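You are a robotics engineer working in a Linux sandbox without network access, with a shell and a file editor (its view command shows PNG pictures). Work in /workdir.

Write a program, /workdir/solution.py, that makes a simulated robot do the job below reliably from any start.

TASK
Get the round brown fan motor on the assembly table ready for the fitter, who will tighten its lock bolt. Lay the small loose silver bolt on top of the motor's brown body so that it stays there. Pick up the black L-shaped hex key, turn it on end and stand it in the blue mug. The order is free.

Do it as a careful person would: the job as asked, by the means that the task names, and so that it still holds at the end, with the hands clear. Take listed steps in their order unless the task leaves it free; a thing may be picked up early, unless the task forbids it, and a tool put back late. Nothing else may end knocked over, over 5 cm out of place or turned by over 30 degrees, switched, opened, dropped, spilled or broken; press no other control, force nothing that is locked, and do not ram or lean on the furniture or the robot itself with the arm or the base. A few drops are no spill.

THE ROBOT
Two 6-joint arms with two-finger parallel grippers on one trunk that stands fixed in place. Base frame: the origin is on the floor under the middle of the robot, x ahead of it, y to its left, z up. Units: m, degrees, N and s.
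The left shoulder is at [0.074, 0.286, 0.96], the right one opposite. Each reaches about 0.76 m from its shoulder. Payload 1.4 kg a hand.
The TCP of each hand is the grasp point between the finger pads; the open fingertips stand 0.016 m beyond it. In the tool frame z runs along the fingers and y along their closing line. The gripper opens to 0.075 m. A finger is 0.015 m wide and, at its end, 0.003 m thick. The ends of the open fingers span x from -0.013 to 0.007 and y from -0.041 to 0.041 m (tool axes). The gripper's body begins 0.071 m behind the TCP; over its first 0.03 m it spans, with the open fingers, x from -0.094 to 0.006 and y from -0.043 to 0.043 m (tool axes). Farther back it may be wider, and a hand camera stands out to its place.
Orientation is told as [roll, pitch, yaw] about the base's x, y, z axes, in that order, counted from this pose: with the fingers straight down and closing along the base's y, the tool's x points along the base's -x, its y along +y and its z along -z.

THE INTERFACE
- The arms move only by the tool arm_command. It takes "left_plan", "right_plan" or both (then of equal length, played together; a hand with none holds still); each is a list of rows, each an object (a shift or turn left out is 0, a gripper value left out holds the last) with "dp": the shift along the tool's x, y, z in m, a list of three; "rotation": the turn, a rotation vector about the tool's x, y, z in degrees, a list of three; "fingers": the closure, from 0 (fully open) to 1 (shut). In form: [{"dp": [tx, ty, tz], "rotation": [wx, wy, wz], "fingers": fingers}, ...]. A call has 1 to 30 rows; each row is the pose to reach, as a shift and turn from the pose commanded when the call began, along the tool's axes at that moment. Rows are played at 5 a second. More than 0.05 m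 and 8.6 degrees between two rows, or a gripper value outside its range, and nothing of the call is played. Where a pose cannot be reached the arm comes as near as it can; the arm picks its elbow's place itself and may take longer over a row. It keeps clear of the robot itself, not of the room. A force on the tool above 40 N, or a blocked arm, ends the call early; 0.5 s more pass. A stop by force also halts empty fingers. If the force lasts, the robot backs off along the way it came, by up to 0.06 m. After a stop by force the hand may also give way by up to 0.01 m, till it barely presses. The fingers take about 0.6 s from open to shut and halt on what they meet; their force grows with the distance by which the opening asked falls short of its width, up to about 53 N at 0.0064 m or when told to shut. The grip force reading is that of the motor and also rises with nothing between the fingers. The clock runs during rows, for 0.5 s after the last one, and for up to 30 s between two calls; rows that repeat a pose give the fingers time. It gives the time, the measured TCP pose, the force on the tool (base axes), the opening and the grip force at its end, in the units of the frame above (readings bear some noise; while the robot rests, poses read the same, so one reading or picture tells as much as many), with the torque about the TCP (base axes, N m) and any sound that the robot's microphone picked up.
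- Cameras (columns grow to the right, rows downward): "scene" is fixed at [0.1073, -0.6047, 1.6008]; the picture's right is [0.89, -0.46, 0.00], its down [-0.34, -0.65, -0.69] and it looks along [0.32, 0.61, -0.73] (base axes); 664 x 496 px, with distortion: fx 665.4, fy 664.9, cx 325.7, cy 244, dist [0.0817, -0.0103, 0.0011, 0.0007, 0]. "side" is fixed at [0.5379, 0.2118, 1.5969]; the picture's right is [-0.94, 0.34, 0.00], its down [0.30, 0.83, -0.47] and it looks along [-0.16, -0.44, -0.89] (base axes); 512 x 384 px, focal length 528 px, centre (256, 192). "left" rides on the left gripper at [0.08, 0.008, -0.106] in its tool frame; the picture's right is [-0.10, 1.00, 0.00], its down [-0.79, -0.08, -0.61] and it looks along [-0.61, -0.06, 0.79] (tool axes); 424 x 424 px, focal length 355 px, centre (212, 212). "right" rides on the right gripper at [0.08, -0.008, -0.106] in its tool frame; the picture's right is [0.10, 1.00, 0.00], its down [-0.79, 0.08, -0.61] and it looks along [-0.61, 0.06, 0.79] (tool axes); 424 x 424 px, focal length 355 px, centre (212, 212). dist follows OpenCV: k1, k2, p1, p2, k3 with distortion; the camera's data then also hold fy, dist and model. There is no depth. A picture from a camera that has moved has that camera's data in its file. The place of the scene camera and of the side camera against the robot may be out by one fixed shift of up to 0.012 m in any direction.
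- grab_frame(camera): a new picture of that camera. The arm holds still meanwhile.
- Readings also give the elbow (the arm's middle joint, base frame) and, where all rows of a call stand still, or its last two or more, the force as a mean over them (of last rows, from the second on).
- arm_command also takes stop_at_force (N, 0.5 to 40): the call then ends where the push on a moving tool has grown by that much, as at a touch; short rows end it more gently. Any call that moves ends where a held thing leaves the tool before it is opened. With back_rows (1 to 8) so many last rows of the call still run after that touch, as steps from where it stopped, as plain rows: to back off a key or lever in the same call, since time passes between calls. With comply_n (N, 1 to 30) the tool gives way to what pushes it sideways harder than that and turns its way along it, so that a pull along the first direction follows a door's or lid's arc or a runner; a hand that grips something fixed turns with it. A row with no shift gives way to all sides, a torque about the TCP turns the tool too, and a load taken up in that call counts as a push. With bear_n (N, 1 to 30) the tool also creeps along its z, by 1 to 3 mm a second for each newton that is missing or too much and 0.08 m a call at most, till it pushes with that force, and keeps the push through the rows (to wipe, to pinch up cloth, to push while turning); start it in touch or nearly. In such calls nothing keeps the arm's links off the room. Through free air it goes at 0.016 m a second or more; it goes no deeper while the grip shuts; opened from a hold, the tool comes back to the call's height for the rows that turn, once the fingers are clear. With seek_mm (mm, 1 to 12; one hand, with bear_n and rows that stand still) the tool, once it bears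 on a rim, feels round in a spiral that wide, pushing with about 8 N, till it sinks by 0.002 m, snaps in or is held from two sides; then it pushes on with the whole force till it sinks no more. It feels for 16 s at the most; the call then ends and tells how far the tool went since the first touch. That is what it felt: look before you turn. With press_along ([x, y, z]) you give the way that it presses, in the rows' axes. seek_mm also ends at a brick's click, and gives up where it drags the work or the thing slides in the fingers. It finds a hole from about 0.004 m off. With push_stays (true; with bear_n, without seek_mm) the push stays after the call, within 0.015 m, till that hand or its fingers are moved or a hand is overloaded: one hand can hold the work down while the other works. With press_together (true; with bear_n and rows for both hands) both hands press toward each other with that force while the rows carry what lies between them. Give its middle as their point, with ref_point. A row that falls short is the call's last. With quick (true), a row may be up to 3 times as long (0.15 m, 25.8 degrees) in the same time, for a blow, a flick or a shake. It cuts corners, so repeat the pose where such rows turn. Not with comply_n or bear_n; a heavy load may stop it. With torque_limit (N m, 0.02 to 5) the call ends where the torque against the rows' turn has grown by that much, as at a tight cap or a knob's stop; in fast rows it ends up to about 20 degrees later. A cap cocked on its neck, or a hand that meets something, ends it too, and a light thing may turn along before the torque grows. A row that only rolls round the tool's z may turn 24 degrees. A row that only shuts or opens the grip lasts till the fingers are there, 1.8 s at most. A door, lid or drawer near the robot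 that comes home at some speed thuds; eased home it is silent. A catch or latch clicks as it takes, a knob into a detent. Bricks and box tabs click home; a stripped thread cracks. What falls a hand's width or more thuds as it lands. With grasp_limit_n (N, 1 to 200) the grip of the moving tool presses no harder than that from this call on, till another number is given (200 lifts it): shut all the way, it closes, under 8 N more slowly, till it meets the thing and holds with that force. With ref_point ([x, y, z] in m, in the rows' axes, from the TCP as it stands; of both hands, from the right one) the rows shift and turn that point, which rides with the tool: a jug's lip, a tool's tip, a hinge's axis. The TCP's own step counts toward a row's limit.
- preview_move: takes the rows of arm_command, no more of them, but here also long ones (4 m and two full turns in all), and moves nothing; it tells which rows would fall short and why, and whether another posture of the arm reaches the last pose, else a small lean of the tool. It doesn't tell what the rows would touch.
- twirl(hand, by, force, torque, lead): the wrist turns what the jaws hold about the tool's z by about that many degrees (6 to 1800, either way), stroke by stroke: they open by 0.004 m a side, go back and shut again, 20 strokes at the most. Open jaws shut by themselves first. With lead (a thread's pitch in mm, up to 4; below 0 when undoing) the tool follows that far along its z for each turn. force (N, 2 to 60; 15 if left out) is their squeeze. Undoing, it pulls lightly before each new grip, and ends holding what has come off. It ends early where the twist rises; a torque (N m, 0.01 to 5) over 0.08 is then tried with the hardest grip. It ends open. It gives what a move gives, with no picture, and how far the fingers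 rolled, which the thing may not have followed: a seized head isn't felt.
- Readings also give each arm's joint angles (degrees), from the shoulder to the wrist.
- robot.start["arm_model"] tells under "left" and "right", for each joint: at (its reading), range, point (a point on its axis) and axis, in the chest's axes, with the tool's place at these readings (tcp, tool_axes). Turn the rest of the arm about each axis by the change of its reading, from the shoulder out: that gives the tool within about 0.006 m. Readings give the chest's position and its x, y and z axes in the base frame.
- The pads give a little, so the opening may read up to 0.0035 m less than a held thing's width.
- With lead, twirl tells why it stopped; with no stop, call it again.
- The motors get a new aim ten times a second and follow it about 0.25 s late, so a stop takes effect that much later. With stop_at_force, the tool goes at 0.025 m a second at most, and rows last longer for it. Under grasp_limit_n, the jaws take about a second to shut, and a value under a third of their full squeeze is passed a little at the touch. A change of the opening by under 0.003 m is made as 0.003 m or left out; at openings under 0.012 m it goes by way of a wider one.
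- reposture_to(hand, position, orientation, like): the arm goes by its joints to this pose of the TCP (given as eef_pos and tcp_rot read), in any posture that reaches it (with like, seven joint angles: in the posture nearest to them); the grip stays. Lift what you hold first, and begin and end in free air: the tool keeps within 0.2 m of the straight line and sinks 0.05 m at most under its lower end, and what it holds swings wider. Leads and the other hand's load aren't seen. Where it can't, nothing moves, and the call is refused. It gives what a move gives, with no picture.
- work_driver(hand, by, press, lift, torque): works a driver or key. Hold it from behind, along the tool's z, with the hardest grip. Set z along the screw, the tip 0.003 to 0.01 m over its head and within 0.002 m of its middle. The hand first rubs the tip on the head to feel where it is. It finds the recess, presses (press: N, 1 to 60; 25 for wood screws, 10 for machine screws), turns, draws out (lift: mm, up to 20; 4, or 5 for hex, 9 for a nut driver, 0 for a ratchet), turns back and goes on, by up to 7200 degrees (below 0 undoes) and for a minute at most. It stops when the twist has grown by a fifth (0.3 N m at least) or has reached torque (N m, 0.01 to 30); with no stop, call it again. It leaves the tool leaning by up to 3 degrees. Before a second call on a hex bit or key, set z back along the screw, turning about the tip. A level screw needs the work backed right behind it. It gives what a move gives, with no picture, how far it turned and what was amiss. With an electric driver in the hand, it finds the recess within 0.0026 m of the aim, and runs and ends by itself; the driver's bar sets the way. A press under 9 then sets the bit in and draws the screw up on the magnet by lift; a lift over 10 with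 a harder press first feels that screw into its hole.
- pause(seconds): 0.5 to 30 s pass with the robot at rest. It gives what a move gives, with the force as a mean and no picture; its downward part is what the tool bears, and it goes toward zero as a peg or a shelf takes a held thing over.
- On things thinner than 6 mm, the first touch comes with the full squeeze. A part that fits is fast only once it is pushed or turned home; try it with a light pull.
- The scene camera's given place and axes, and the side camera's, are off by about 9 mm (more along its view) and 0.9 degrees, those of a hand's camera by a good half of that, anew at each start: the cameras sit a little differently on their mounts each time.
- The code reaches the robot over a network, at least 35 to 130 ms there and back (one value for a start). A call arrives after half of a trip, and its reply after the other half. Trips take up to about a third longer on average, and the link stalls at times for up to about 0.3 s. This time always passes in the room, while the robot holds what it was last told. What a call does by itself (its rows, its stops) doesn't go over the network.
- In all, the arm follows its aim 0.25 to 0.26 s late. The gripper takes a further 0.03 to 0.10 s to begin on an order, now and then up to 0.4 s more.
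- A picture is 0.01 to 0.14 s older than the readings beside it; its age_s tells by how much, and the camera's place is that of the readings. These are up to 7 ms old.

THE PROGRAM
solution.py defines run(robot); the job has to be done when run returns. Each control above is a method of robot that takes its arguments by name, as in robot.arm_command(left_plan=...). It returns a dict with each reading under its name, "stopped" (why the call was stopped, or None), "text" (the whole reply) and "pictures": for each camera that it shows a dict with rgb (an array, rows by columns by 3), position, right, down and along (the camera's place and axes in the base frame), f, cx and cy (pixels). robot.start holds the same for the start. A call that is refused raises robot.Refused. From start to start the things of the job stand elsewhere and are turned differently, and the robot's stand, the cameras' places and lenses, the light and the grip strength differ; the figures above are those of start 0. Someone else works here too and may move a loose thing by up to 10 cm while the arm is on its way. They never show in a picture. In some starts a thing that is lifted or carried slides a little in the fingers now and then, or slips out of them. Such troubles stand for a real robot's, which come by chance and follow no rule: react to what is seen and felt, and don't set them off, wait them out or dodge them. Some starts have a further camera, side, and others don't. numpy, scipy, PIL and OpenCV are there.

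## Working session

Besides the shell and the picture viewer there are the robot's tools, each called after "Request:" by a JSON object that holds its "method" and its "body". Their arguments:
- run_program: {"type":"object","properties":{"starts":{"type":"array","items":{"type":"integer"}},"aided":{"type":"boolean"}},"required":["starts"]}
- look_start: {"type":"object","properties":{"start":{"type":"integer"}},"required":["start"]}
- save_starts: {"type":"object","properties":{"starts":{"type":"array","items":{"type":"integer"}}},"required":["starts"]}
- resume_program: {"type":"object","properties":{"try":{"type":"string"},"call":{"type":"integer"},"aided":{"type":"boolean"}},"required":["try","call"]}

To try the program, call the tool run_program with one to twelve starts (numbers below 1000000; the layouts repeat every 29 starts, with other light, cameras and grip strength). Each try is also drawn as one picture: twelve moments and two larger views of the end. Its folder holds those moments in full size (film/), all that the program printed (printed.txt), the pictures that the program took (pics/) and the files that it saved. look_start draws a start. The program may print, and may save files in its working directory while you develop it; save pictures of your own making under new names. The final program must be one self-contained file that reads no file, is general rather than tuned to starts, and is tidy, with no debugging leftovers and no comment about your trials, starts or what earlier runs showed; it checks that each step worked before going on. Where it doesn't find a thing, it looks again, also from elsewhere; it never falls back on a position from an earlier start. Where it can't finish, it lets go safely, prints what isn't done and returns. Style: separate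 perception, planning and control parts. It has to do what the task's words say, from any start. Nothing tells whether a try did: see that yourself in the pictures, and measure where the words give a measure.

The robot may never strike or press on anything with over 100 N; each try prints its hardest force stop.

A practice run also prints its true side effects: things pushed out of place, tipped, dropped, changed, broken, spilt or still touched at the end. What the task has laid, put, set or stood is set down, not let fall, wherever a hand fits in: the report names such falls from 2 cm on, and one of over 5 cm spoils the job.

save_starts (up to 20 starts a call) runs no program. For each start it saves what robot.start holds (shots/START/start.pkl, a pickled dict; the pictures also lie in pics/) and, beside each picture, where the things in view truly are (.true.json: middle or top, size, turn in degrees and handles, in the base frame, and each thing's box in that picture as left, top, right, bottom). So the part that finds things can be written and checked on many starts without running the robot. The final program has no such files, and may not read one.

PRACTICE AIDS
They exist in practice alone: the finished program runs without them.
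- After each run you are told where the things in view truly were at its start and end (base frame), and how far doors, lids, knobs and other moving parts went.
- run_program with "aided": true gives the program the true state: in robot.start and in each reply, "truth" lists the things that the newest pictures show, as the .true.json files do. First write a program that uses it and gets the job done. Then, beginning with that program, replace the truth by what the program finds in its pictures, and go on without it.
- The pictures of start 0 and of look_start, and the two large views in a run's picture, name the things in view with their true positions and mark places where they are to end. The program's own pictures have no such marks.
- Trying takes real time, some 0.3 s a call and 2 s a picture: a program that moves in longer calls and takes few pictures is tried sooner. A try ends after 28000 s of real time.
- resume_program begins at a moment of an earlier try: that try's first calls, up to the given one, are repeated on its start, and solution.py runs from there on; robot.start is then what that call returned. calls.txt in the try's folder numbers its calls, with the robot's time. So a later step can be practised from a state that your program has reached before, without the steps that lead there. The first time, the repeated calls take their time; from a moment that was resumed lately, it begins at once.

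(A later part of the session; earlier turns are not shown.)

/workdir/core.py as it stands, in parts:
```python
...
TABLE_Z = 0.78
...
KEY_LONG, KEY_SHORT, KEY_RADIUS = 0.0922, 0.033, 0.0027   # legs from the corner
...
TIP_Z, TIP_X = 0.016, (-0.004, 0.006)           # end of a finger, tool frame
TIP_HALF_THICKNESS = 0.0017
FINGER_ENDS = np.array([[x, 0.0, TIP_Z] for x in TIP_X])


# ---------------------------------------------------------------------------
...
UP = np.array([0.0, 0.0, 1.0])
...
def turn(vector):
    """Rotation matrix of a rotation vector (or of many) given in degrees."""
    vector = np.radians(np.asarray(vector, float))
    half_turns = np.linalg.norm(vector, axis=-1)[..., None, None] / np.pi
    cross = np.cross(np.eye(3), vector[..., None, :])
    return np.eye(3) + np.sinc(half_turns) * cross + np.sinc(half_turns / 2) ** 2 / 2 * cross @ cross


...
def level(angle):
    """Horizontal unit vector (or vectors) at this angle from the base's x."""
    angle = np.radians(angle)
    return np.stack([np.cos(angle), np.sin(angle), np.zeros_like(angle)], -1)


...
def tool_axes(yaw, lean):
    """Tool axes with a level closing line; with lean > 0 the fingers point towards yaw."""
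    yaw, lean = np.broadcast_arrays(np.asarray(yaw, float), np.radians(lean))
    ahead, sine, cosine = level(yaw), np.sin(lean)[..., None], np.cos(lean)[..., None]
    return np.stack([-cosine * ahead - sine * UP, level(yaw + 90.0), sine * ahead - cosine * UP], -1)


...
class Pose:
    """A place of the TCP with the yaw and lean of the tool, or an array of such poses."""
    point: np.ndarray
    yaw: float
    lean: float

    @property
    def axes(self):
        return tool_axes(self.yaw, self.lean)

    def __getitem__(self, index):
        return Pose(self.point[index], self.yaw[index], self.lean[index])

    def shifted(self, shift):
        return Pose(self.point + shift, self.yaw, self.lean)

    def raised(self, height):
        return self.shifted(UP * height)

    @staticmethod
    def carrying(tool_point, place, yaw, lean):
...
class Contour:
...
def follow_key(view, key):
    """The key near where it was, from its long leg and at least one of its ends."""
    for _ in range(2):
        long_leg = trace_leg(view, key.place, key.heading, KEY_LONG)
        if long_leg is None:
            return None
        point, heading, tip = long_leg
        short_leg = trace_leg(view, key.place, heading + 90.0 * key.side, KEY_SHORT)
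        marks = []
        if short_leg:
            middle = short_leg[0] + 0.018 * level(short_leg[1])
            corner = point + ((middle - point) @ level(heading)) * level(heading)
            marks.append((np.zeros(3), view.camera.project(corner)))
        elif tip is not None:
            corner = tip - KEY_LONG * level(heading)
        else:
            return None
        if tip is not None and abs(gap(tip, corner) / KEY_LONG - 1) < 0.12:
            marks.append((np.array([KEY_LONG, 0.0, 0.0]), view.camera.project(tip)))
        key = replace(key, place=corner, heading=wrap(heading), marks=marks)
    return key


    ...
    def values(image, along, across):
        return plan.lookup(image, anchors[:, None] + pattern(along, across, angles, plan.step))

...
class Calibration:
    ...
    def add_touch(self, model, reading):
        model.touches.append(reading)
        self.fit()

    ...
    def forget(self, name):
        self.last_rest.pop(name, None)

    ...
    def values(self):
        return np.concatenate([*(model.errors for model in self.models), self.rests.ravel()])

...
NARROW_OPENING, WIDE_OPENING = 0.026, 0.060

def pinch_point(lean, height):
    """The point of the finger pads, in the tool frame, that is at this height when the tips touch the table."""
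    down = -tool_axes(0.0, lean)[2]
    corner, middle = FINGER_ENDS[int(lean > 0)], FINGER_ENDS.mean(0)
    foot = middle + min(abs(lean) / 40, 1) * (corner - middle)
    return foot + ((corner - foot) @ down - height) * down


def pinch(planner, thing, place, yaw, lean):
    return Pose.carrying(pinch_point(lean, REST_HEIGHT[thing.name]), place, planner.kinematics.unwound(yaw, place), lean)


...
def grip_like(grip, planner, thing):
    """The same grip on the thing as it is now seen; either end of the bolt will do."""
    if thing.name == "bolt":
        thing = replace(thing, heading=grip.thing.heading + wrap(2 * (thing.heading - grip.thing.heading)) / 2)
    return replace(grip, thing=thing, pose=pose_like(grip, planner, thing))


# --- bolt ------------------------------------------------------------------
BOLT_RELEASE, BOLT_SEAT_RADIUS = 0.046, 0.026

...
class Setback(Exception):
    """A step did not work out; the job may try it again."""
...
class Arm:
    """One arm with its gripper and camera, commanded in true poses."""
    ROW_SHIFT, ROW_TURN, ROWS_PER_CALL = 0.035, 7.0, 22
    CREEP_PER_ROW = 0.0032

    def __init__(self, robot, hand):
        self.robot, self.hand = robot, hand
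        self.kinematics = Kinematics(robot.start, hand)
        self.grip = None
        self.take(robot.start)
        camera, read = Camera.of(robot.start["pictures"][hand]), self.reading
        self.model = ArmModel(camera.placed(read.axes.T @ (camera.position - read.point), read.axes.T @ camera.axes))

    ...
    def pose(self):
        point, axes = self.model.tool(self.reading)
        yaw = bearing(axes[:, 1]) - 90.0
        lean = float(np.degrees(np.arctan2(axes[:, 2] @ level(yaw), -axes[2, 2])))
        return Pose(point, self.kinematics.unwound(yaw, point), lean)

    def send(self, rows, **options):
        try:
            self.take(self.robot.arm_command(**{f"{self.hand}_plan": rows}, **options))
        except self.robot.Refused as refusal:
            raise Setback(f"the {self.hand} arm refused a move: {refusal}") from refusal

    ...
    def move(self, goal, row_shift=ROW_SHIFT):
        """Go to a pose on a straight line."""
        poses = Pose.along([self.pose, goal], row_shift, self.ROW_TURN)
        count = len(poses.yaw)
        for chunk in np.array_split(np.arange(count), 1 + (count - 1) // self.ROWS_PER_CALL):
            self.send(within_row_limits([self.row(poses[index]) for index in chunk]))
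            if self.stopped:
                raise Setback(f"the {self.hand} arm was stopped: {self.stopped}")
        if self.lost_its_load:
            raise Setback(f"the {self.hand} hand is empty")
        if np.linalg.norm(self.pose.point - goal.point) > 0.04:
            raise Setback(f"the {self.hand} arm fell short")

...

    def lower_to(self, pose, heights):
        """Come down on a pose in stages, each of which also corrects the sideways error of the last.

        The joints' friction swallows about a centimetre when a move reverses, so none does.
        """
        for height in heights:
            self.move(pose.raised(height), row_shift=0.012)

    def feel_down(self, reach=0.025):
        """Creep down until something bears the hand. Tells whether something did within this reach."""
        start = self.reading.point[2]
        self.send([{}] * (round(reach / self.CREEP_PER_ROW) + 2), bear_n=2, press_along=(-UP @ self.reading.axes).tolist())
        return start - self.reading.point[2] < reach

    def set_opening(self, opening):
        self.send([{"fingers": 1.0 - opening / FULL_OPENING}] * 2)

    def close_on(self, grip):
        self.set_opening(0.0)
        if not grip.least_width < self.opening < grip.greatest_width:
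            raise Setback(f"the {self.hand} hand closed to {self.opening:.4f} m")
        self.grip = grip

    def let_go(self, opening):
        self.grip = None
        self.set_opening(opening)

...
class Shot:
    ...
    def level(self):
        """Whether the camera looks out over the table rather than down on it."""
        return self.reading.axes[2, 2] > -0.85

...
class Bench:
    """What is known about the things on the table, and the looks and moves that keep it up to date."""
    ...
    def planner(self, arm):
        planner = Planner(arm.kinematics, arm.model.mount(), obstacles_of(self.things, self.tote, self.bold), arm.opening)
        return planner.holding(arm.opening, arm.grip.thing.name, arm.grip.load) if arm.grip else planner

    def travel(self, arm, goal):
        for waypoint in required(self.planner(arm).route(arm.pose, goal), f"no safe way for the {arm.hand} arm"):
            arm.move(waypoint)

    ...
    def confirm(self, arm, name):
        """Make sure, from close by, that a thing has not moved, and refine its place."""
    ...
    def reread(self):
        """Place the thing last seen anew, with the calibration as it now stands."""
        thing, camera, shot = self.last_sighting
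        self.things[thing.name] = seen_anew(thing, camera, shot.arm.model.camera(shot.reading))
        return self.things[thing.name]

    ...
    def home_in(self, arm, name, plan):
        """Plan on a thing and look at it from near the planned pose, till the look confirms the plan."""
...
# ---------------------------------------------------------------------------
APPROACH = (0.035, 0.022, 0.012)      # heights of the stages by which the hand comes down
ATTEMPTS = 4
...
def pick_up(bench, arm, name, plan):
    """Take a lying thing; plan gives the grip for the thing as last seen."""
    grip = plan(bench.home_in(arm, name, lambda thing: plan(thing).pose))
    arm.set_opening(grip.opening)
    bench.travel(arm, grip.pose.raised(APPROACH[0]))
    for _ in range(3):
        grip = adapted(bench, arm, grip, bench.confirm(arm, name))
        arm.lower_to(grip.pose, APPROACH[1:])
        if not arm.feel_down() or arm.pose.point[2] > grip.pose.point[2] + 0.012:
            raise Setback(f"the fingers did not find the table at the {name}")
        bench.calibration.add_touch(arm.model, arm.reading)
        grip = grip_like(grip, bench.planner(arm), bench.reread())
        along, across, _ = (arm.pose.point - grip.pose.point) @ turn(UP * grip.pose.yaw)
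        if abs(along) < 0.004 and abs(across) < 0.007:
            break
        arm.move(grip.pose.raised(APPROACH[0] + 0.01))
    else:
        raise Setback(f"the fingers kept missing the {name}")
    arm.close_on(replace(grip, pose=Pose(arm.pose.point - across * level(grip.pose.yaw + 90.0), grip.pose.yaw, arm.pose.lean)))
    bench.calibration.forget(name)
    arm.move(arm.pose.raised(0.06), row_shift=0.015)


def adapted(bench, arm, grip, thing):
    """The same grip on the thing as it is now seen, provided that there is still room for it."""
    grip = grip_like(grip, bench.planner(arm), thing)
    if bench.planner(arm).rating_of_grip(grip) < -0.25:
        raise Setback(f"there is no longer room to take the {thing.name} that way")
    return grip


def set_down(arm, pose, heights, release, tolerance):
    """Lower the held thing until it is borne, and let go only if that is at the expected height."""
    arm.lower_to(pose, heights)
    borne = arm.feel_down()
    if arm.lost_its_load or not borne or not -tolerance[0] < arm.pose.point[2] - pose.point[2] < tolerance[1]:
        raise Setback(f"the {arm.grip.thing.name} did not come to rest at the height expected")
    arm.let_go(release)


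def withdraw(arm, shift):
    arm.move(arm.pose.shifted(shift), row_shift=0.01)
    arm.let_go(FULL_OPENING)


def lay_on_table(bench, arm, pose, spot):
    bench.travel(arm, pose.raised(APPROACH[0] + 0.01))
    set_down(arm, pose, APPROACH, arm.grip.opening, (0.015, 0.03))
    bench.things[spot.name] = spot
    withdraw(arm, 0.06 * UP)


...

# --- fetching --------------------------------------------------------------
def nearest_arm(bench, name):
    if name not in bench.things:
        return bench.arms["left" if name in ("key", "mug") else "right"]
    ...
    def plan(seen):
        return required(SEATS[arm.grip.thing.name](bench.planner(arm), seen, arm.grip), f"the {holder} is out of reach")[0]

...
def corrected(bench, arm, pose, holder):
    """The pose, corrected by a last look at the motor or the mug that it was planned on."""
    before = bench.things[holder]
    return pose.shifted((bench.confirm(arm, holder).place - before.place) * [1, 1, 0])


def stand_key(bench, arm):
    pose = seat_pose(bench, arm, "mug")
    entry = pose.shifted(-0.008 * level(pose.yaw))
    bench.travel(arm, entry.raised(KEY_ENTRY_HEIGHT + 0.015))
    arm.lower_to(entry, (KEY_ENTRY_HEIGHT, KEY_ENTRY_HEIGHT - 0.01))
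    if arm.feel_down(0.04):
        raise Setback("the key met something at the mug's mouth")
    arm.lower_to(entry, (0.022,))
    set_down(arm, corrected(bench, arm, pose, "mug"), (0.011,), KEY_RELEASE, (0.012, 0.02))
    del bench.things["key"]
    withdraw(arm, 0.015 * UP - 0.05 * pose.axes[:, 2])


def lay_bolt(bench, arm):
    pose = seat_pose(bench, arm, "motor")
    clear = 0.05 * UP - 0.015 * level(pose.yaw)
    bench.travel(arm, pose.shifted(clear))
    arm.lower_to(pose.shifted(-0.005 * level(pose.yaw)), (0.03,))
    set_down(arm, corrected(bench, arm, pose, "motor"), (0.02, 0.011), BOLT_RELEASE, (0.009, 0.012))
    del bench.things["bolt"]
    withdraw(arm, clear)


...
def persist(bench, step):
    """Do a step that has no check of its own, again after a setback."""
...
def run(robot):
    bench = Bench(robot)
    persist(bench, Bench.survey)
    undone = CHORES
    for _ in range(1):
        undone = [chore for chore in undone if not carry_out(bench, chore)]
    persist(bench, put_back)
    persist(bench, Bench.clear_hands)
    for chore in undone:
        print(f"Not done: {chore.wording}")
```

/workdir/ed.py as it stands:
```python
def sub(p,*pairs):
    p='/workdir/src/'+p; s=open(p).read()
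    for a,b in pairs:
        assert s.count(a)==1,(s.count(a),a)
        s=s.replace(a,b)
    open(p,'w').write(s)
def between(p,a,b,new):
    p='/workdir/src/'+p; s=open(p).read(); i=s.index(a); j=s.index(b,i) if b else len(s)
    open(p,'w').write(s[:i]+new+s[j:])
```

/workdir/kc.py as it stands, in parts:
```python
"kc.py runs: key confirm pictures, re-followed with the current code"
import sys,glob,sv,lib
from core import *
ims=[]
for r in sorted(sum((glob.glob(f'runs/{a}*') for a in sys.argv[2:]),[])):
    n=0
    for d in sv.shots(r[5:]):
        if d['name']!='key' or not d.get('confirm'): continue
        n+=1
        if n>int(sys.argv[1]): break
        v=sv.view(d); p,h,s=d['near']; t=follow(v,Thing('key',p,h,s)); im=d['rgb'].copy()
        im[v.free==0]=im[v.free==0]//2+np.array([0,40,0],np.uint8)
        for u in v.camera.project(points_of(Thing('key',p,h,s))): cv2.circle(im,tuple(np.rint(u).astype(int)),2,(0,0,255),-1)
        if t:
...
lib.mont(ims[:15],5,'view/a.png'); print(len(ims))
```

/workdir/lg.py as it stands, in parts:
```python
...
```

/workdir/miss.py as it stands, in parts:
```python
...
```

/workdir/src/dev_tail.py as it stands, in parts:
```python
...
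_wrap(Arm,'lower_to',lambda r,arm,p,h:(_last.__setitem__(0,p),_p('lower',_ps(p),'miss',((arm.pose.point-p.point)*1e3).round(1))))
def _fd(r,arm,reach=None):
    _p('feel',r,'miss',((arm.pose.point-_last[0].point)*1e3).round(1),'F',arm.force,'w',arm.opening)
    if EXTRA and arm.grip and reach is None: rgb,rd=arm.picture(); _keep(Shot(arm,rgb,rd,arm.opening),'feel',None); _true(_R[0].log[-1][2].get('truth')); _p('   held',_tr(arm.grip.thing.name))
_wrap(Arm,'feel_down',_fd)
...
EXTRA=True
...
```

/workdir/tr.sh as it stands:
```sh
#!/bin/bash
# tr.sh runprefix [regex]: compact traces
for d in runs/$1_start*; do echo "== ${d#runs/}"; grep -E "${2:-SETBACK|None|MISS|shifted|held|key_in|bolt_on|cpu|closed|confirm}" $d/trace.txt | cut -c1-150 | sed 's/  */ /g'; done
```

```bash
cd /workdir; cat > e.py <<'EOF'
from ed import *
sub('00_head.py',("""FINGER_ENDS = np.array([[x, 0.0, TIP_Z] for x in TIP_X])
""","""FINGER_ENDS = np.array([[x, 0.0, TIP_Z] for x in TIP_X])
PAD_CORNERS = np.array([[-0.017, 0.0, 0.0], *FINGER_ENDS, [TIP_X[1], 0.0, -0.010]])
"""))
sub('20_perception.py',
('''"""The key near where it was, from its long leg and at least one of its ends."""''',
 '''"""The key near where it was, from its long leg and from those of its ends that are in sight."""'''),
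("""        elif tip is not None:
            corner = tip - KEY_LONG * level(heading)
        else:
            return None
""","""        else:
            corner = point if tip is None else tip - KEY_LONG * level(heading)
"""))
between('40_planning.py','def pinch_point(','def pinch(','''def pinch_point(lean, height):
    """The middle of the finger pads, in the tool frame, at this height when the tips touch the table."""
    heights = PAD_CORNERS @ tool_axes(0.0, lean)[2]
    lowest = int(np.argmin(heights))
    edges = slice(lowest, None, -1), slice(lowest, None)
    return np.mean([[np.interp(heights[lowest] + height, heights[edge], values) for values in PAD_CORNERS[edge].T]
                    for edge in edges], axis=0)


''')
sub('40_planning.py',("BOLT_RELEASE, BOLT_SEAT_RADIUS = 0.046, 0.026","BOLT_RELEASE, BOLT_SEAT_RADIUS = 0.046, 0.028"))
sub('50_control.py',("    CREEP_PER_ROW = 0.0032\n",""),("goal.point) > 0.04:","goal.point) > 0.05:"))
between('50_control.py','    def lower_to(','    def set_opening','''    def lower_to(self, pose, heights):
        """Come down on a pose in stages, each of which also corrects the sideways error of the last.

        The joints' friction swallows a centimetre or two when a move reverses, so no stage rises.
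        """
        for height in heights:
            self.move(pose.raised(min(height, self.pose.point[2] - pose.point[2])), row_shift=0.012)

    def feel_down(self, floor):
        """Creep down until the hand sinks no more. Tells whether that was before the TCP got to this height."""
        while self.pose.point[2] > floor:
            before = self.reading.point[2]
            self.send([{}] * 5, bear_n=2, press_along=(-UP @ self.reading.axes).tolist())
            if self.reading.point[2] > before - 0.002:
                return True
        return False

''')
between('60_job.py','APPROACH = ','def adapted(','''HOVER, APPROACH = 0.06, (0.035, 0.022, 0.013, 0.008)      # heights of the stages by which the hand comes down
ATTEMPTS = 4
NO_WORTH = -9.0


# --- taking and laying -----------------------------------------------------
def pick_up(bench, arm, name, plan):
    """Take a lying thing; plan gives the grip for the thing as last seen."""
    grip = plan(bench.home_in(arm, name, lambda thing: plan(thing).pose))
    arm.set_opening(grip.opening)
    drift = np.zeros(3)
    for patience in (0.0025, 0.003, 0.004, 0.005):
        bench.travel(arm, grip.pose.raised(HOVER))
        arm.lower_to(grip.pose, APPROACH[:1])
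        grip = adapted(bench, arm, grip, bench.confirm(arm, name))
        aim = grip.pose.shifted(-drift)
        touch_table(bench, arm, aim)
        drift = (arm.pose.point - aim.point) * [0.7, 0.7, 0.0]
        bench.calibration.add_touch(arm.model, arm.reading)
        bench.reread()
        grip = grip_like(grip, bench.planner(arm), bench.confirm(arm, name))
        along, across, _ = (arm.pose.point - grip.pose.point) @ turn(UP * grip.pose.yaw)
        if abs(along) < patience + grip.leeway and abs(across) < 0.007:
            break
    else:
        raise Setback(f"the fingers kept missing the {name}")
    arm.close_on(replace(grip, pose=Pose(arm.pose.point - across * level(grip.pose.yaw + 90.0), grip.pose.yaw, arm.pose.lean)))
    bench.calibration.forget(name)
    arm.move(arm.pose.raised(HOVER), row_shift=0.015)


def touch_table(bench, arm, pose):
    arm.lower_to(pose, APPROACH[1:])
    if not arm.feel_down(pose.point[2] - 0.02) or arm.pose.point[2] > pose.point[2] + 0.012:
        raise Setback("the fingers did not find the table")


''')
sub('60_job.py',
("touch_table(bench, arm, aim)","touch_table(arm, aim)"),("def touch_table(bench, arm, pose)","def touch_table(arm, pose)"),
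("""    borne = arm.feel_down()
    if arm.lost_its_load or not borne or not -tolerance[0] < arm.pose.point[2] - pose.point[2] < tolerance[1]:
""","""    borne = arm.feel_down(pose.point[2] - tolerance[0])
    if arm.lost_its_load or not borne or arm.pose.point[2] > pose.point[2] + tolerance[1]:
"""),
("pose.raised(APPROACH[0] + 0.01))\n    set_down","pose.raised(HOVER))\n    set_down"),
("withdraw(arm, 0.06 * UP)","withdraw(arm, 0.07 * UP)"),
("""    if arm.feel_down(0.04):
""","""    if arm.feel_down(entry.point[2] + 0.055):
"""),
("    arm.lower_to(entry, (0.022,))","    arm.lower_to(entry, (0.025,))"),
("withdraw(arm, 0.015 * UP - 0.05 * pose.axes[:, 2])","withdraw(arm, 0.025 * UP - 0.05 * pose.axes[:, 2])"),
("""    clear = 0.05 * UP - 0.015 * level(pose.yaw)
    bench.travel(arm, pose.shifted(clear))
    arm.lower_to(pose.shifted(-0.005 * level(pose.yaw)), (0.03,))
    set_down(arm, corrected(bench, arm, pose, "motor"), (0.02, 0.011), BOLT_RELEASE, (0.009, 0.012))
""","""    bench.travel(arm, pose.raised(HOVER))
    arm.lower_to(pose, APPROACH[:1])
    set_down(arm, corrected(bench, arm, pose, "motor"), APPROACH[1:], BOLT_RELEASE, (0.010, 0.012))
"""),
("withdraw(arm, clear)","withdraw(arm, 0.07 * UP - 0.015 * level(pose.yaw))"),
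("""

# --- fetching""","""

def give_up(bench):
    \"\"\"Set down whatever a hand still holds, right below where it is.\"\"\"
    for arm in bench.arms.values():
        if arm.grip is not None:
            arm.feel_down(TABLE_Z - 0.02)
            arm.let_go(arm.grip.opening)
            withdraw(arm, 0.07 * UP)


# --- fetching"""),
("""    persist(bench, put_back)
    persist(bench, Bench.clear_hands)
""","""    for step in (put_back, give_up, Bench.clear_hands):
        persist(bench, step)
"""))
sub('40_planning.py',('''    @property
    def load(self):''','''    @property
    def leeway(self):
        """How much the pads may miss sideways of the closing line; a grip across a shaft may sit anywhere along it."""
        return 0.002 * (self.opening == NARROW_OPENING)

    @property
    def load(self):'''))
sub('dev_tail.py',("def _fd(r,arm,reach=None):","def _fd(r,arm,floor):"),("if EXTRA and arm.grip and reach is None:","if EXTRA and arm.grip and r:"))
EOF
python3 e.py && python3 build.py dev && python3 -c "
from core import *
for l in (-28,-8,0,10,30,50): print(l,pinch_point(l,.004).round(4))"; python3 kc.py 2 015
```

```text
-28 [-0.003  0.     0.012]
-8 [-0.0009  0.      0.0124]
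0 [-0.0006  0.      0.012 ]
10 [0.0002 0.     0.013 ]
30 [0.002  0.     0.0137]
50 [0.0034 0.     0.0129]
15
```

Request:
{"method": "run_program", "body": {"starts": [165,167,174,175,176,177,178,179], "aided": true}}

```text
start 165: the program ran to its end; ended at 240 s after 171 calls; force stops 0; side effects: none; picture: runs/016_start165/film.png
truly, at the start (base frame, m): mounting bolt middle [0.445, -0.222, 0.784], turned 35.0 degrees; fan motor middle [0.536, -0.011, 0.837], turned 98.0 degrees; hex key middle [0.347, 0.076, 0.782], turned 41.0 degrees; parts tote middle [0.487, -0.708, 0.85], turned -91.0 degrees; enamel mug middle [0.583, 0.151, 0.82], turned 172.0 degrees
truly, at the end (base frame, m): mounting bolt middle [0.517, -0.021, 0.839], turned 122.0 degrees; fan motor middle [0.536, -0.011, 0.837], turned 98.0 degrees; hex key middle [0.621, 0.153, 0.831], turned -140.0 degrees; bale of parts middle [0.516, 0.517, 0.871], turned -93.0 degrees; parts tote middle [0.487, -0.708, 0.85], turned -91.0 degrees
Setback: the key is no longer where it was
Setback: the bolt is no longer where it was
Setback: the bolt is no longer where it was
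Setback: the bolt is no longer where it was

start 167: the program ran to its end; ended at 135 s after 103 calls; force stops 0; side effects: none; picture: runs/016_start167/film.png
truly, at the start (base frame, m): mounting bolt middle [0.499, -0.198, 0.784], turned 120.0 degrees; fan motor middle [0.553, -0.052, 0.837], turned 81.0 degrees; hex key middle [0.453, 0.131, 0.782], turned -57.0 degrees; mug top [0.537, 0.252, 0.784], turned 167.0 degrees; enamel mug middle [0.522, 0.255, 0.82], turned 167.0 degrees
truly, at the end (base frame, m): mounting bolt middle [0.529, -0.065, 0.839], turned 115.0 degrees; fan motor middle [0.553, -0.052, 0.837], turned 81.0 degrees; hex key middle [0.557, 0.282, 0.823], turned 62.0 degrees; mug top [0.537, 0.252, 0.784], turned 167.0 degrees; bale of parts middle [0.516, 0.567, 0.871], turned -93.0 degrees
Setback: the key is no longer where it was

start 174: the program ran to its end; ended at 186 s after 146 calls; force stops 0; side effects: none; picture: runs/016_start174/film.png
truly, at the start (base frame, m): mounting bolt middle [0.499, -0.289, 0.784], turned 179.0 degrees; fan motor middle [0.469, -0.188, 0.837], turned 175.0 degrees; hex key middle [0.413, -0.058, 0.782], turned 179.0 degrees; mug top [0.61, -0.023, 0.784], turned 70.0 degrees; enamel mug middle [0.615, -0.009, 0.82], turned 70.0 degrees
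truly, at the end (base frame, m): mounting bolt middle [0.448, -0.194, 0.839], turned -69.0 degrees; fan motor middle [0.469, -0.188, 0.837], turned 175.0 degrees; hex key middle [0.634, -0.035, 0.831], turned 153.0 degrees; bale of parts middle [0.516, 0.567, 0.871], turned -93.0 degrees
Setback: the right arm was stopped: stopped in row 3 (right hand): the held thing left the tool; the commanded pose is now the measured one
Setback: the bolt is no longer where it was

start 175: the program ran to its end; ended at 119 s after 92 calls; force stops 0; side effects: none; picture: runs/016_start175/film.png
truly, at the start (base frame, m): mounting bolt middle [0.343, -0.21, 0.784], turned -118.0 degrees; fan motor middle [0.515, -0.2, 0.837], turned 46.0 degrees; hex key middle [0.379, 0.044, 0.782], turned -85.0 degrees; mug top [0.568, -0.011, 0.784], turned 159.0 degrees; enamel mug middle [0.554, -0.006, 0.82], turned 159.0 degrees
truly, at the end (base frame, m): mounting bolt middle [0.493, -0.206, 0.839], turned -75.0 degrees; fan motor middle [0.515, -0.2, 0.837], turned 46.0 degrees; hex key middle [0.608, -0.01, 0.83], turned -26.0 degrees; mug top [0.57, -0.011, 0.784], turned 160.0 degrees; bale of parts middle [0.466, 0.567, 0.871], turned -93.0 degrees; parts tote middle [0.437, -0.82, 0.85], turned -91.0 degrees

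start 176: the program ran to its end; ended at 114 s after 89 calls; force stops 0; side effects: none; picture: runs/016_start176/film.png
truly, at the start (base frame, m): mounting bolt middle [0.385, -0.265, 0.784], turned 4.0 degrees; fan motor middle [0.39, 0.019, 0.837], turned -13.0 degrees; hex key middle [0.377, 0.283, 0.782], turned -22.0 degrees; mug top [0.555, 0.151, 0.784], turned 75.0 degrees; enamel mug middle [0.559, 0.165, 0.82], turned 75.0 degrees
truly, at the end (base frame, m): mounting bolt middle [0.374, 0.007, 0.839], turned 133.0 degrees; fan motor middle [0.39, 0.019, 0.837], turned -13.0 degrees; hex key middle [0.585, 0.15, 0.82], turned -2.0 degrees; mug top [0.555, 0.151, 0.784], turned 74.0 degrees; bale of parts middle [0.516, 0.617, 0.871], turned -93.0 degrees; parts tote middle [0.487, -0.696, 0.85], turned -91.0 degrees

start 177: the program ran to its end; ended at 155 s after 125 calls; force stops 0; side effects: none; picture: runs/016_start177/film.png
truly, at the start (base frame, m): mounting bolt middle [0.415, -0.302, 0.784], turned 48.0 degrees; fan motor middle [0.431, -0.167, 0.837], turned -170.0 degrees; hex key middle [0.391, 0.188, 0.782], turned 8.0 degrees; mug top [0.472, 0.061, 0.784], turned -25.0 degrees; enamel mug middle [0.486, 0.055, 0.82], turned -25.0 degrees; parts tote middle [0.532, -0.75, 0.85], turned -91.0 degrees
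truly, at the end (base frame, m): mounting bolt middle [0.457, -0.141, 0.839], turned 111.0 degrees; fan motor middle [0.479, -0.133, 0.837], turned -170.0 degrees; hex key middle [0.493, 0.049, 0.83], turned 155.0 degrees; mug top [0.472, 0.061, 0.784], turned -25.0 degrees; bale of parts middle [0.516, 0.517, 0.871], turned -93.0 degrees; parts tote middle [0.532, -0.75, 0.85], turned -91.0 degrees

start 178: the program ran to its end; ended at 111 s after 87 calls; force stops 0; side effects: none; picture: runs/016_start178/film.png
truly, at the start (base frame, m): mounting bolt middle [0.421, -0.377, 0.784], turned 117.0 degrees; fan motor middle [0.617, -0.257, 0.837], turned 173.0 degrees; hex key middle [0.407, -0.04, 0.782], turned -38.0 degrees; enamel mug middle [0.553, 0.129, 0.82], turned 144.0 degrees
truly, at the end (base frame, m): mounting bolt middle [0.595, -0.257, 0.839], turned 94.0 degrees; fan motor middle [0.617, -0.257, 0.837], turned 173.0 degrees; hex key middle [0.58, 0.137, 0.83], turned -139.0 degrees; bale of parts middle [0.516, 0.567, 0.871], turned -93.0 degrees

start 179: the program ran to its end; ended at 193 s after 144 calls; force stops 0; side effects: none; picture: runs/016_start179/film.png
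truly, at the start (base frame, m): mounting bolt middle [0.423, -0.317, 0.784], turned 128.0 degrees; fan motor middle [0.571, -0.126, 0.837], turned -74.0 degrees; hex key middle [0.421, -0.016, 0.782], turned -90.0 degrees; mug top [0.645, 0.13, 0.784], turned -95.0 degrees; enamel mug middle [0.644, 0.115, 0.82], turned -95.0 degrees
truly, at the end (base frame, m): mounting bolt middle [0.549, -0.132, 0.839], turned 108.0 degrees; fan motor middle [0.571, -0.126, 0.837], turned -74.0 degrees; hex key middle [0.671, 0.123, 0.823], turned -43.0 degrees; mug top [0.645, 0.13, 0.784], turned -95.0 degrees; bale of parts middle [0.566, 0.617, 0.871], turned -93.0 degrees; parts tote middle [0.537, -0.731, 0.85], turned -91.0 degrees
Setback: the right arm was stopped: stopped in row 6 (right hand): the held thing left the tool; the commanded pose is now the measured one
Setback: the left arm was stopped: stopped in row 5 (left hand): the held thing left the tool; the commanded pose is now the measured one
```

```bash
cd /workdir; python3 miss.py 016; ./tr.sh 016 'SETBACK|None|MISS|key_in|bolt_on|cpu|closed' | head -80; cat runs/016_start165/trace.txt | sed -n '/closed.*key/,$p' | grep -E "confirm bolt|SETB|feel" | cut -c1-140
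```

```text
165 k l-4 [0 0 8]>[3 -3 3] | K l74 [-5 1 5]>[1 -1 -3] | B l10 [0 0 9]>[1 0 4] | B l10 [-1 0 7]>[0 1 0] | B l10 [-1 0 7]>[1 1 0] | B l10 [-1 0 6]>[0 0 0] | B l10 [-1 0 6]>[1 1 0] | b l30 [-1 1 8]>[4 4 0]
167 k l-8 [-1 1 5]>[1 -1 0] | K l70 [-4 0 6]>[4 1 -6] | B l20 [1 0 8]>[3 1 -1] | b l30 [1 0 8]>[2 0 -2]
174 k l4 [0 1 6]>[2 3 3] | k l-8 [-1 0 8]>[1 -1 2] | K l70 [-1 4 7]>[4 1 1] | B l0 [0 0 5]>[0 0 -4] | B l-5 [-1 0 5]>[0 0 -3] | b l30 [1 1 7]>[6 2 2]
175 k l-8 [0 0 6]>[1 -1 1] | K l70 [-1 1 8]>[3 -2 -4] | B l10 [-1 1 8]>[0 1 -1] | b l30 [0 1 6]>[4 1 -1]
176 k l0 [0 0 8]>[1 0 -1] | K l69 [-4 1 8]>[3 -1 -5] | B l10 [0 0 8]>[0 1 0] | b l30 [0 0 8]>[4 5 -1]
177 k l30 [0 1 8]>[0 1 0] | K l30 [1 0 7]>[1 0 0] | k l-8 [1 0 8]>[1 0 0] | K l70 [-5 3 5]>[2 -1 -2] | B l10 [-1 0 7]>[-1 1 1] | b l30 [0 -1 6]>[5 2 0]
178 k l-8 [-1 0 8]>[0 1 0] | K l70 [-4 -2 2]>[2 4 0] | B l10 [2 -1 9]>[2 -1 -1] | b l30 [0 0 8]>[5 1 -1]
179 k l0 [0 0 6]>[0 0 6] | k l-4 [0 0 8]>[1 0 1] | k l-8 [0 0 8]>[1 -1 0] | K l70 [-4 2 3]>[3 0 -4] | B l10 [-3 0 4]>[0 -1 0] | b l30 [1 0 7]>[6 1 1]
== 016_start165
26 SETBACK the key is no longer where it was
26 confirm key None shift None
46 closed left key 0.0042 rev 0 worth 0.04 (0.390 -0.041 0.797 y-126 l-4)
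47 MISS left (0.389 -0.041 0.857 y-126 l-4) (0.389 -0.037 0.832 y-126 l-5)
66 key_in_mug 0.53 [[0.621, 0.153, 0.831], -140.0, 75, [0.782, 0.879]]
68 key_in_mug 1.0 [[0.621, 0.153, 0.831], -140.0, 75, [0.782, 0.879]]
86 SETBACK the bolt is no longer where it was
86 confirm bolt None shift None
105 SETBACK the bolt is no longer where it was
105 confirm bolt None shift None
107 MISS right (0.447 -0.209 0.901 y-50 l10) (0.439 -0.211 0.881 y-50 l9)
124 SETBACK the bolt is no longer where it was
124 confirm bolt None shift None
153 closed right bolt 0.0349 rev 1 worth 1.0 (0.443 -0.215 0.797 y-31 l10)
167 MISS right (0.497 -0.026 0.923 y32 l31) (0.493 -0.030 0.894 y32 l28)
170 bolt_on_motor 1.0 [[0.517, -0.021, 0.839], 122.0, 5, [0.832, 0.846]]
171 cpu 28
== 016_start167
26 SETBACK the key is no longer where it was
26 confirm key None shift None
46 closed left key 0.0048 rev 1 worth 0.57 (0.399 0.109 0.796 y-56 l-8)
66 key_in_mug 1.0 [[0.557, 0.282, 0.823], 62.0, 84, [0.773, 0.874]]
85 closed right bolt 0.035 rev 1 worth 0.88 (0.501 -0.192 0.797 y32 l20)
99 MISS right (0.514 -0.066 0.923 y27 l31) (0.510 -0.068 0.900 y27 l29)
102 bolt_on_motor 1.0 [[0.529, -0.065, 0.839], 115.0, 5, [0.832, 0.846]]
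103 cpu 17
== 016_start174
30 closed right key 0.0043 rev 0 worth 0.28 (0.463 -0.033 0.797 y0 l5)
32 SETBACK the right arm was stopped: stopped in row 3 (right hand): the held thing left the tool; the commanded pose is now the measured one
37 key_in_mug 0.5 [[0.508, 0.063, 0.782], -106.0, 0, [0.78, 0.785]]
39 key_in_mug 0.43 [[0.508, 0.063, 0.782], -106.0, 0, [0.78, 0.785]]
41 key_in_mug 0.3 [[0.508, 0.063, 0.782], -106.0, 0, [0.78, 0.785]]
64 closed left key 0.0043 rev 0 worth 1.0 (0.514 0.111 0.797 y74 l-8)
65 MISS left (0.514 0.111 0.857 y74 l-8) (0.509 0.113 0.832 y74 l-8)
86 key_in_mug 1.0 [[0.634, -0.035, 0.831], 153.0, 80, [0.783, 0.878]]
105 SETBACK the bolt is no longer where it was
105 confirm bolt None shift None
107 MISS right (0.528 -0.276 0.901 y-91 l0) (0.520 -0.275 0.877 y-91 l-0)
127 closed right bolt 0.035 rev 1 worth 0.64 (0.524 -0.277 0.794 y-84 l-5)
128 MISS right (0.517 -0.277 0.854 y-91 l-5) (0.514 -0.277 0.831 y-91 l-5)
145 bolt_on_motor 1.0 [[0.448, -0.194, 0.839], -69.0, 60, [0.83, 0.849]]
146 cpu 17
== 016_start175
34 closed left key 0.0049 rev 1 worth 0.73 (0.344 0.009 0.797 y-85 l-8)
35 MISS left (0.344 0.010 0.857 y-84 l-8) (0.339 0.013 0.834 y-84 l-9)
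54 key_in_mug 1.0 [[0.608, -0.01, 0.83], -26.0, 80, [0.783, 0.878]]
74 closed right bolt 0.0349 rev 1 worth 1.0 (0.331 -0.205 0.797 y-29 l10)
91 bolt_on_motor 1.0 [[0.493, -0.206, 0.839], -75.0, 5, [0.832, 0.846]]
92 cpu 11
== 016_start176
31 closed left key 0.0048 rev 1 worth 0.31 (0.405 0.259 0.796 y-22 l0)
52 key_in_mug 1.0 [[0.585, 0.15, 0.82], -2.0, 98, [0.77, 0.87]]
71 closed right bolt 0.0349 rev 1 worth 1.0 (0.384 -0.264 0.797 y-89 l10)
85 MISS right (0.363 -0.013 0.923 y43 l32) (0.357 -0.019 0.902 y43 l29)
88 bolt_on_motor 1.0 [[0.374, 0.007, 0.839], 133.0, 5, [0.832, 0.846]]
89 cpu 11
== 016_start177
34 closed left key 0.0044 rev 0 worth 0.75 (0.388 0.174 0.797 y8 l30)
64 closed left key 0.0044 rev 0 worth 1.0 (0.342 0.140 0.797 y-140 l-8)
85 key_in_mug 1.0 [[0.493, 0.049, 0.83], 155.0, 75, [0.783, 0.877]]
104 closed right bolt 0.035 rev 1 worth 0.95 (0.425 -0.303 0.797 y-38 l10)
124 bolt_on_motor 1.0 [[0.457, -0.141, 0.839], 111.0, 5, [0.832, 0.846]]
125 cpu 14
== 016_start178
31 closed right key 0.0044 rev 0 worth 1.0 (0.368 -0.026 0.796 y143 l-8)
49 MISS right (0.528 0.110 0.914 y40 l72) (0.527 0.108 0.890 y40 l69)
52 key_in_mug 0.99 [[0.58, 0.137, 0.83], -139.0, 74, [0.783, 0.876]]
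69 closed right bolt 0.035 rev 1 worth 1.0 (0.419 -0.379 0.796 y27 l10)
83 MISS right (0.573 -0.258 0.920 y5 l31) (0.567 -0.258 0.895 y5 l28)
86 bolt_on_motor 1.0 [[0.595, -0.257, 0.839], 94.0, 5, [0.832, 0.846]]
87 cpu 12
== 016_start179
30 closed right key 0.0043 rev 0 worth 0.07 (0.420 0.023 0.797 y90 l1)
33 SETBACK the right arm was stopped: stopped in row 6 (right hand): the held thing left the tool; the commanded pose is now the measured one
38 key_in_mug 0.46 [[0.395, 0.082, 0.782], -70.0, 180, [0.78, 0.785]]
40 key_in_mug 0.41 [[0.395, 0.082, 0.782], -70.0, 180, [0.78, 0.785]]
42 key_in_mug 0.32 [[0.395, 0.082, 0.782], -70.0, 180, [0.78, 0.785]]
48 glance left key None (0.477 0.075 0.906 y-28 l10) mis40 n3 t2
66 closed left key 0.0048 rev 1 worth 0.53 (0.432 0.059 0.796 y-70 l-4)
55 feel False miss [ 0.3  1.1 51.2] F [ 0.2 -0.7  2.3] w 0.0042
60 feel True miss [ 0.9 -0.8 -2.8] F [-2.1  0.8  5.6] w 0.0042
80 confirm bolt [ 0.441 -0.218  0.784] h39 s1.00 err[-4.  4.  0.] shift [0. 0. 0.]
85 feel True miss [0.6 0.4 4.2] F [1.3 0.4 4.5] w 0.0601
86 SETBACK the bolt is no longer where it was
86 confirm bolt None shift None
99 confirm bolt [ 0.443 -0.214  0.784] h40 s1.00 err[-2.  8.  0.] shift [-1.5  1.7  0. ]
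104 feel True miss [0.5 0.7 0.4] F [0.9 0.2 5.2] w 0.0601
105 SETBACK the bolt is no longer where it was
105 confirm bolt None shift None
118 confirm bolt [ 0.444 -0.214  0.784] h38 s1.00 err[-1.  8.  0.] shift [-0.3  1.6  0. ]
123 feel True miss [1.  0.7 0. ] F [0.7 0.2 3.8] w 0.0601
124 SETBACK the bolt is no longer where it was
124 confirm bolt None shift None
137 confirm bolt [ 0.443 -0.213  0.784] h38 s1.00 err[-2.  9.  0.] shift [-1.2  3.   0. ]
142 feel True miss [-0.4  0.2  0.2] F [ 0.1 -0.6  5.7] w 0.0601
143 confirm bolt [ 0.445 -0.215  0.784] h-117 s0.33 err[0. 7. 0.] shift [ 2.3 -2.2  0. ]
146 confirm bolt [ 0.444 -0.215  0.784] h37 s1.00 err[-1.  7.  0.] shift [-0.6  0.7  0. ]
151 feel True miss [0.8 0.6 0.1] F [1.  0.9 5. ] w 0.0601
152 confirm bolt [ 0.445 -0.216  0.784] h-121 s0.37 err[-0.  6.  0.] shift [ 0.5 -1.8  0. ]
164 feel True miss [4.5 3.7 0.2] F [-0.7  0.6  3.8] w 0.0349
```

```bash
cd /workdir; python3 sv.py 6 0.62 '^bolt(80|86|105|143|152|126|121)$' 016_start165 016_start174; python3 lg.py runs/016_start174 right 24 36; python3 lg.py runs/016_start179 right 28 35;  python3 lg.py runs/016_start179 left 64 75; sed -n '/closed left key/,$p' runs/016_start179/trace.txt | head -20 | cut -c1-150
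```

```text
24 2 cmd [ -9.7   0.7 -15.9] got [-14.2  -2.2 -30.8] z 0.8032 F [11.1, 6.0, -1.0] w 0.0264  
25 1 cmd [ 4.4  2.8 -2.6] got [5.2 3.9 0.8] z 0.804 F [8.7, 5.5, -0.6] w 0.0264  
26 1 cmd [-0.8 -1.1 -1.6] got [-1.2 -0.1  0.5] z 0.8045 F [6.6, 3.5, -0.4] w 0.0264  
27 5 cmd [0. 0. 0.] got [ 2.8  2.1 -4. ] z 0.8005 F [5.4, 1.9, 2.4] w 0.0264  {'bear_n': 2, 'press_along': [0.012217000835247169, 0.05755973093668954, 0.9982673100252695]}
28 5 cmd [0. 0. 0.] got [ 0.   0.  -0.1] z 0.8004 F [7.1, 3.9, 3.9] w 0.026  {'bear_n': 2, 'press_along': [0.026176948307873156, 0.04883303019955453, 0.998463871423907]}
29 grab_frame {'camera': 'right'}
30 2 cmd [0. 0. 0.] got [ 0.6  1.9 -0.2] z 0.8002 F [5.4, 2.1, 4.2] w 0.0043  
31 5 cmd [ 0.4 -0.1 58.2] got [-3.  -2.4 43.8] z 0.844 F [-4.9, -3.1, -3.3] w 0.0043  
32 3 cmd [ 0.3 -1.3 92.9] got [ 3.4  2.  93.3] z 0.9373 F [-0.8, -0.7, -0.2] w 0.0 stopped in row 3 (right hand): the held thing left the tool; 
33 2 cmd [0. 0. 0.] got [ 0.  -0.1  0.1] z 0.9374 F [-0.2, 0.3, -0.4] w 0.0149  
34 1 cmd [ 0.3 -0.1 -2. ] got [-0.6 -0.1 -0.7] z 0.9367 F [-8.5, -7.1, -3.2] w 0.0149  
35 2 cmd [0. 0. 0.] got [ 0.8  0.2 -1. ] z 0.9357 F [1.2, 0.8, 0.6] w 0.075  
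36 5 cmd [119.2  -6.  -31.1] got [117.4  -7.1 -27.8] z 0.9079 F [-11.7, -6.1, -2.8] w 0.075  
28 5 cmd [0. 0. 0.] got [ 0.2  0.3 -0.7] z 0.7965 F [4.9, 4.2, 3.2] w 0.026  {'bear_n': 2, 'press_along': [-0.05756402695956729, -0.043547058421900535, 0.9973916164190462]}
29 grab_frame {'camera': 'right'}
30 2 cmd [0. 0. 0.] got [ 0.6  1.1 -0.1] z 0.7964 F [2.4, 3.0, 2.0] w 0.0043  
31 5 cmd [ 0.6  0.5 58.4] got [ 0.2  1.1 52.6] z 0.849 F [-3.9, -4.4, -1.1] w 0.0043  
32 3 cmd [-1.8  0.4 23.6] got [-1.5  1.4 19.7] z 0.8687 F [3.6, 4.0, 1.2] w 0.0043  
33 9 cmd [156.6  49.5  25.8] got [96.8 32.4 26. ] z 0.8947 F [2.1, 1.5, 0.0] w 0.0 stopped in row 6 (right hand): the held thing left the tool; 
34 2 cmd [0. 0. 0.] got [-0.5  0.4 -0.1] z 0.8946 F [-0.7, 0.2, 0.3] w 0.015  
35 1 cmd [ 0.8  0.4 -1.6] got [ 0.4 -0.4  0.2] z 0.8948 F [3.2, 1.6, -0.4] w 0.015  
64 5 cmd [0. 0. 0.] got [-0.1 -0.2  0. ] z 0.7978 F [2.1, -2.6, 4.1] w 0.026  {'bear_n': 2, 'press_along': [-0.10626407133623322, 0.017353589937025585, 0.9941865016481294]}
65 grab_frame {'camera': 'left'}
66 2 cmd [0. 0. 0.] got [-1.  -0.2 -0.2] z 0.7976 F [3.4, -3.7, 4.3] w 0.0048  
67 5 cmd [ 0.1 -0.2 59.6] got [-3.7  3.2 39.1] z 0.8367 F [0.1, -0.4, -0.6] w 0.0 stopped in row 5 (left hand): the held thing left the tool;  
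68 2 cmd [0. 0. 0.] got [0.1 0.  0.1] z 0.8368 F [0.0, 0.1, 0.1] w 0.015  
69 7 cmd [ 0.2 -0.2 64.4] got [-2.7  2.7 55.2] z 0.892 F [1.3, -0.1, -3.7] w 0.015  
70 2 cmd [0. 0. 0.] got [ 0.2 -0.8  2. ] z 0.894 F [2.2, -2.2, -1.2] w 0.075  
71 10 cmd [153.7  87.9  34.8] got [154.9  82.3  36.7] z 0.9307 F [7.5, -2.9, 0.8] w 0.075  
72 grab_frame {'camera': 'left'}
73 6 cmd [-188.1  -58.4  -26.2] got [-184.   -58.4  -27. ] z 0.9037 F [7.1, -3.4, -0.6] w 0.075  
74 grab_frame {'camera': 'left'}
75 6 cmd [  7.7  -5.1 -57.5] got [  7.2  -4.1 -51.5] z 0.8522 F [-5.3, 3.4, 0.6] w 0.075  
66 closed left key 0.0048 rev 1 worth 0.53 (0.432 0.059 0.796 y-70 l-4)
67 SETBACK the left arm was stopped: stopped in row 5 (left hand): the held thing left the tool; the commanded pose is now the measured one
72 glance left mug [0.658 0.133 0.782] h0 s0.99 err[12.  2.  2.] (0.581 0.149 0.934 y-17 l29) mis43 n4 t2
74 glance left key [0.416 0.043 0.783] h108 s1.00 err[41.  9.  1.] (0.396 0.087 0.905 y-32 l11) mis43 n5 t2
74 post [0.668 0.324 0.78 ] h0 s1.63
76 glance left key [0.416 0.043 0.783] h108 s1.00 err[40.  9.  1.] (0.402 0.083 0.852 y-71 l0) mis43 n5 t2
79 lower (0.411 0.057 0.796 y-72 l-8) miss [ 1.5 -1.3 37. ]
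80 confirm key [0.415 0.043 0.783] h108 s1.00 err[40.  9.  1.] shift [-0.6 -0.2  0. ]
83 lower (0.411 0.057 0.796 y-72 l-8) miss [ 0.3 -0.4  8.2]
85 feel True miss [ 1.  -0.8  0.4] F [ 1.5 -1.2  4.9] w 0.0262
86 confirm key [0.415 0.043 0.783] h108 s1.00 err[40.  9.  1.] shift [0.2 0.1 0. ]
87 closed left key 0.0048 rev 1 worth 0.65 (0.411 0.056 0.797 y-72 l-8)
90 glance left mug [0.657 0.133 0.781] h0 s0.89 err[12.  2.  1.] (0.592 0.144 0.934 y-16 l35) mis45 n5 t2
94 lower (0.655 0.134 0.868 y-16 l70) miss [ 0.7  2.  89.6]
97 feel False miss [ 1.   3.2 47.7] F [-4.2  0.8  2.6] w 0.0048
98 lower (0.655 0.134 0.868 y-16 l70) miss [ 0.5  2.6 24. ]
99 confirm mug [0.658 0.132 0.783] h0 s0.51 err[12.  1.  3.] shift [ 0.6 -1.   1.2]
100 lower (0.663 0.130 0.868 y-16 l70) miss [-4.2  2.1  2.9]
102 feel True miss [ 3.2  0.2 -3.5] F [-5.3  1.1  4. ] w 0.0048
103    held [[0.658, 0.113, 0.831], -14.0, 101, [0.784, 0.878]]
```

View /workdir/view/a.png

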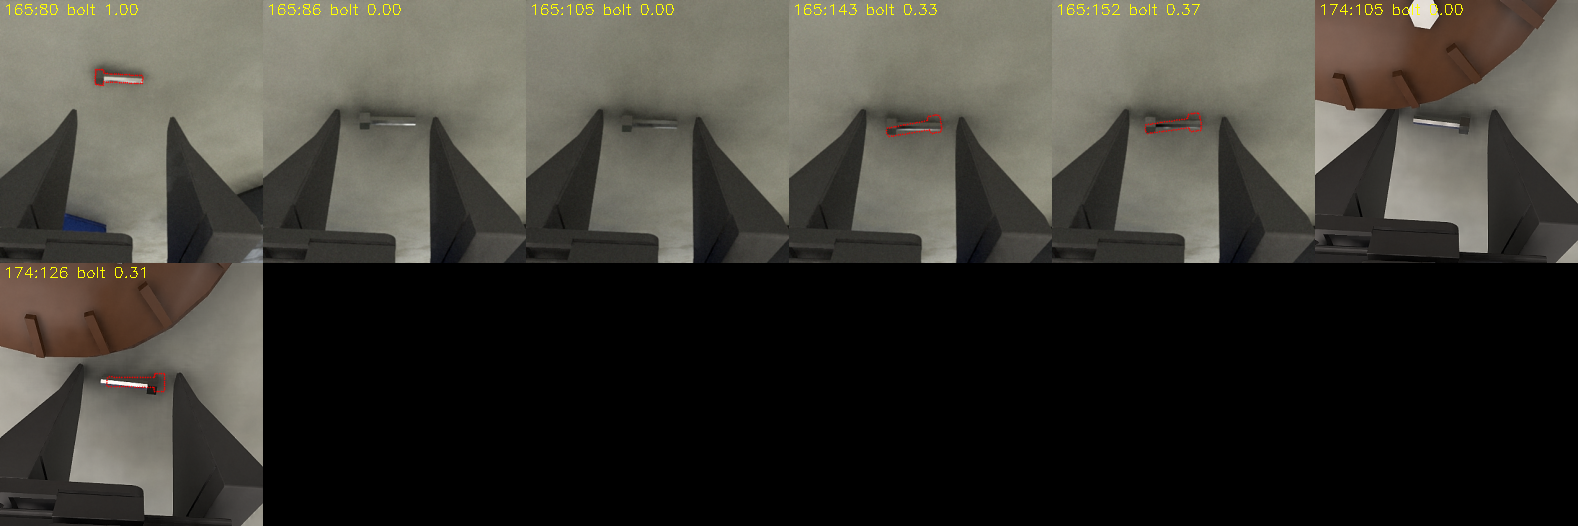

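```bash
cd /workdir; python3 sv.py 4 0.9 '^key(29|63|65|86)$' 016_start174 016_start179; ls runs/016_start179/film | head -20; cat runs/016_start179/calls.txt | sed -n '29,36p;66,69p' | cut -c1-220
```

```text
00_0s.png
01_19s.png
02_33s.png
03_50s.png
04_69s.png
05_80s.png
06_97s.png
07_109s.png
08_130s.png
09_155s.png
10_173s.png
11_193s.png
29 41.6 s grab_frame
30 42.9 s arm_command
31 44.5 s arm_command
32 45.9 s arm_command
33 47.8 s arm_command
34 49.0 s arm_command
35 49.8 s arm_command
36 51.2 s arm_command
66 91.3 s arm_command
67 93.4 s arm_command
68 94.6 s arm_command
69 96.6 s arm_command
```

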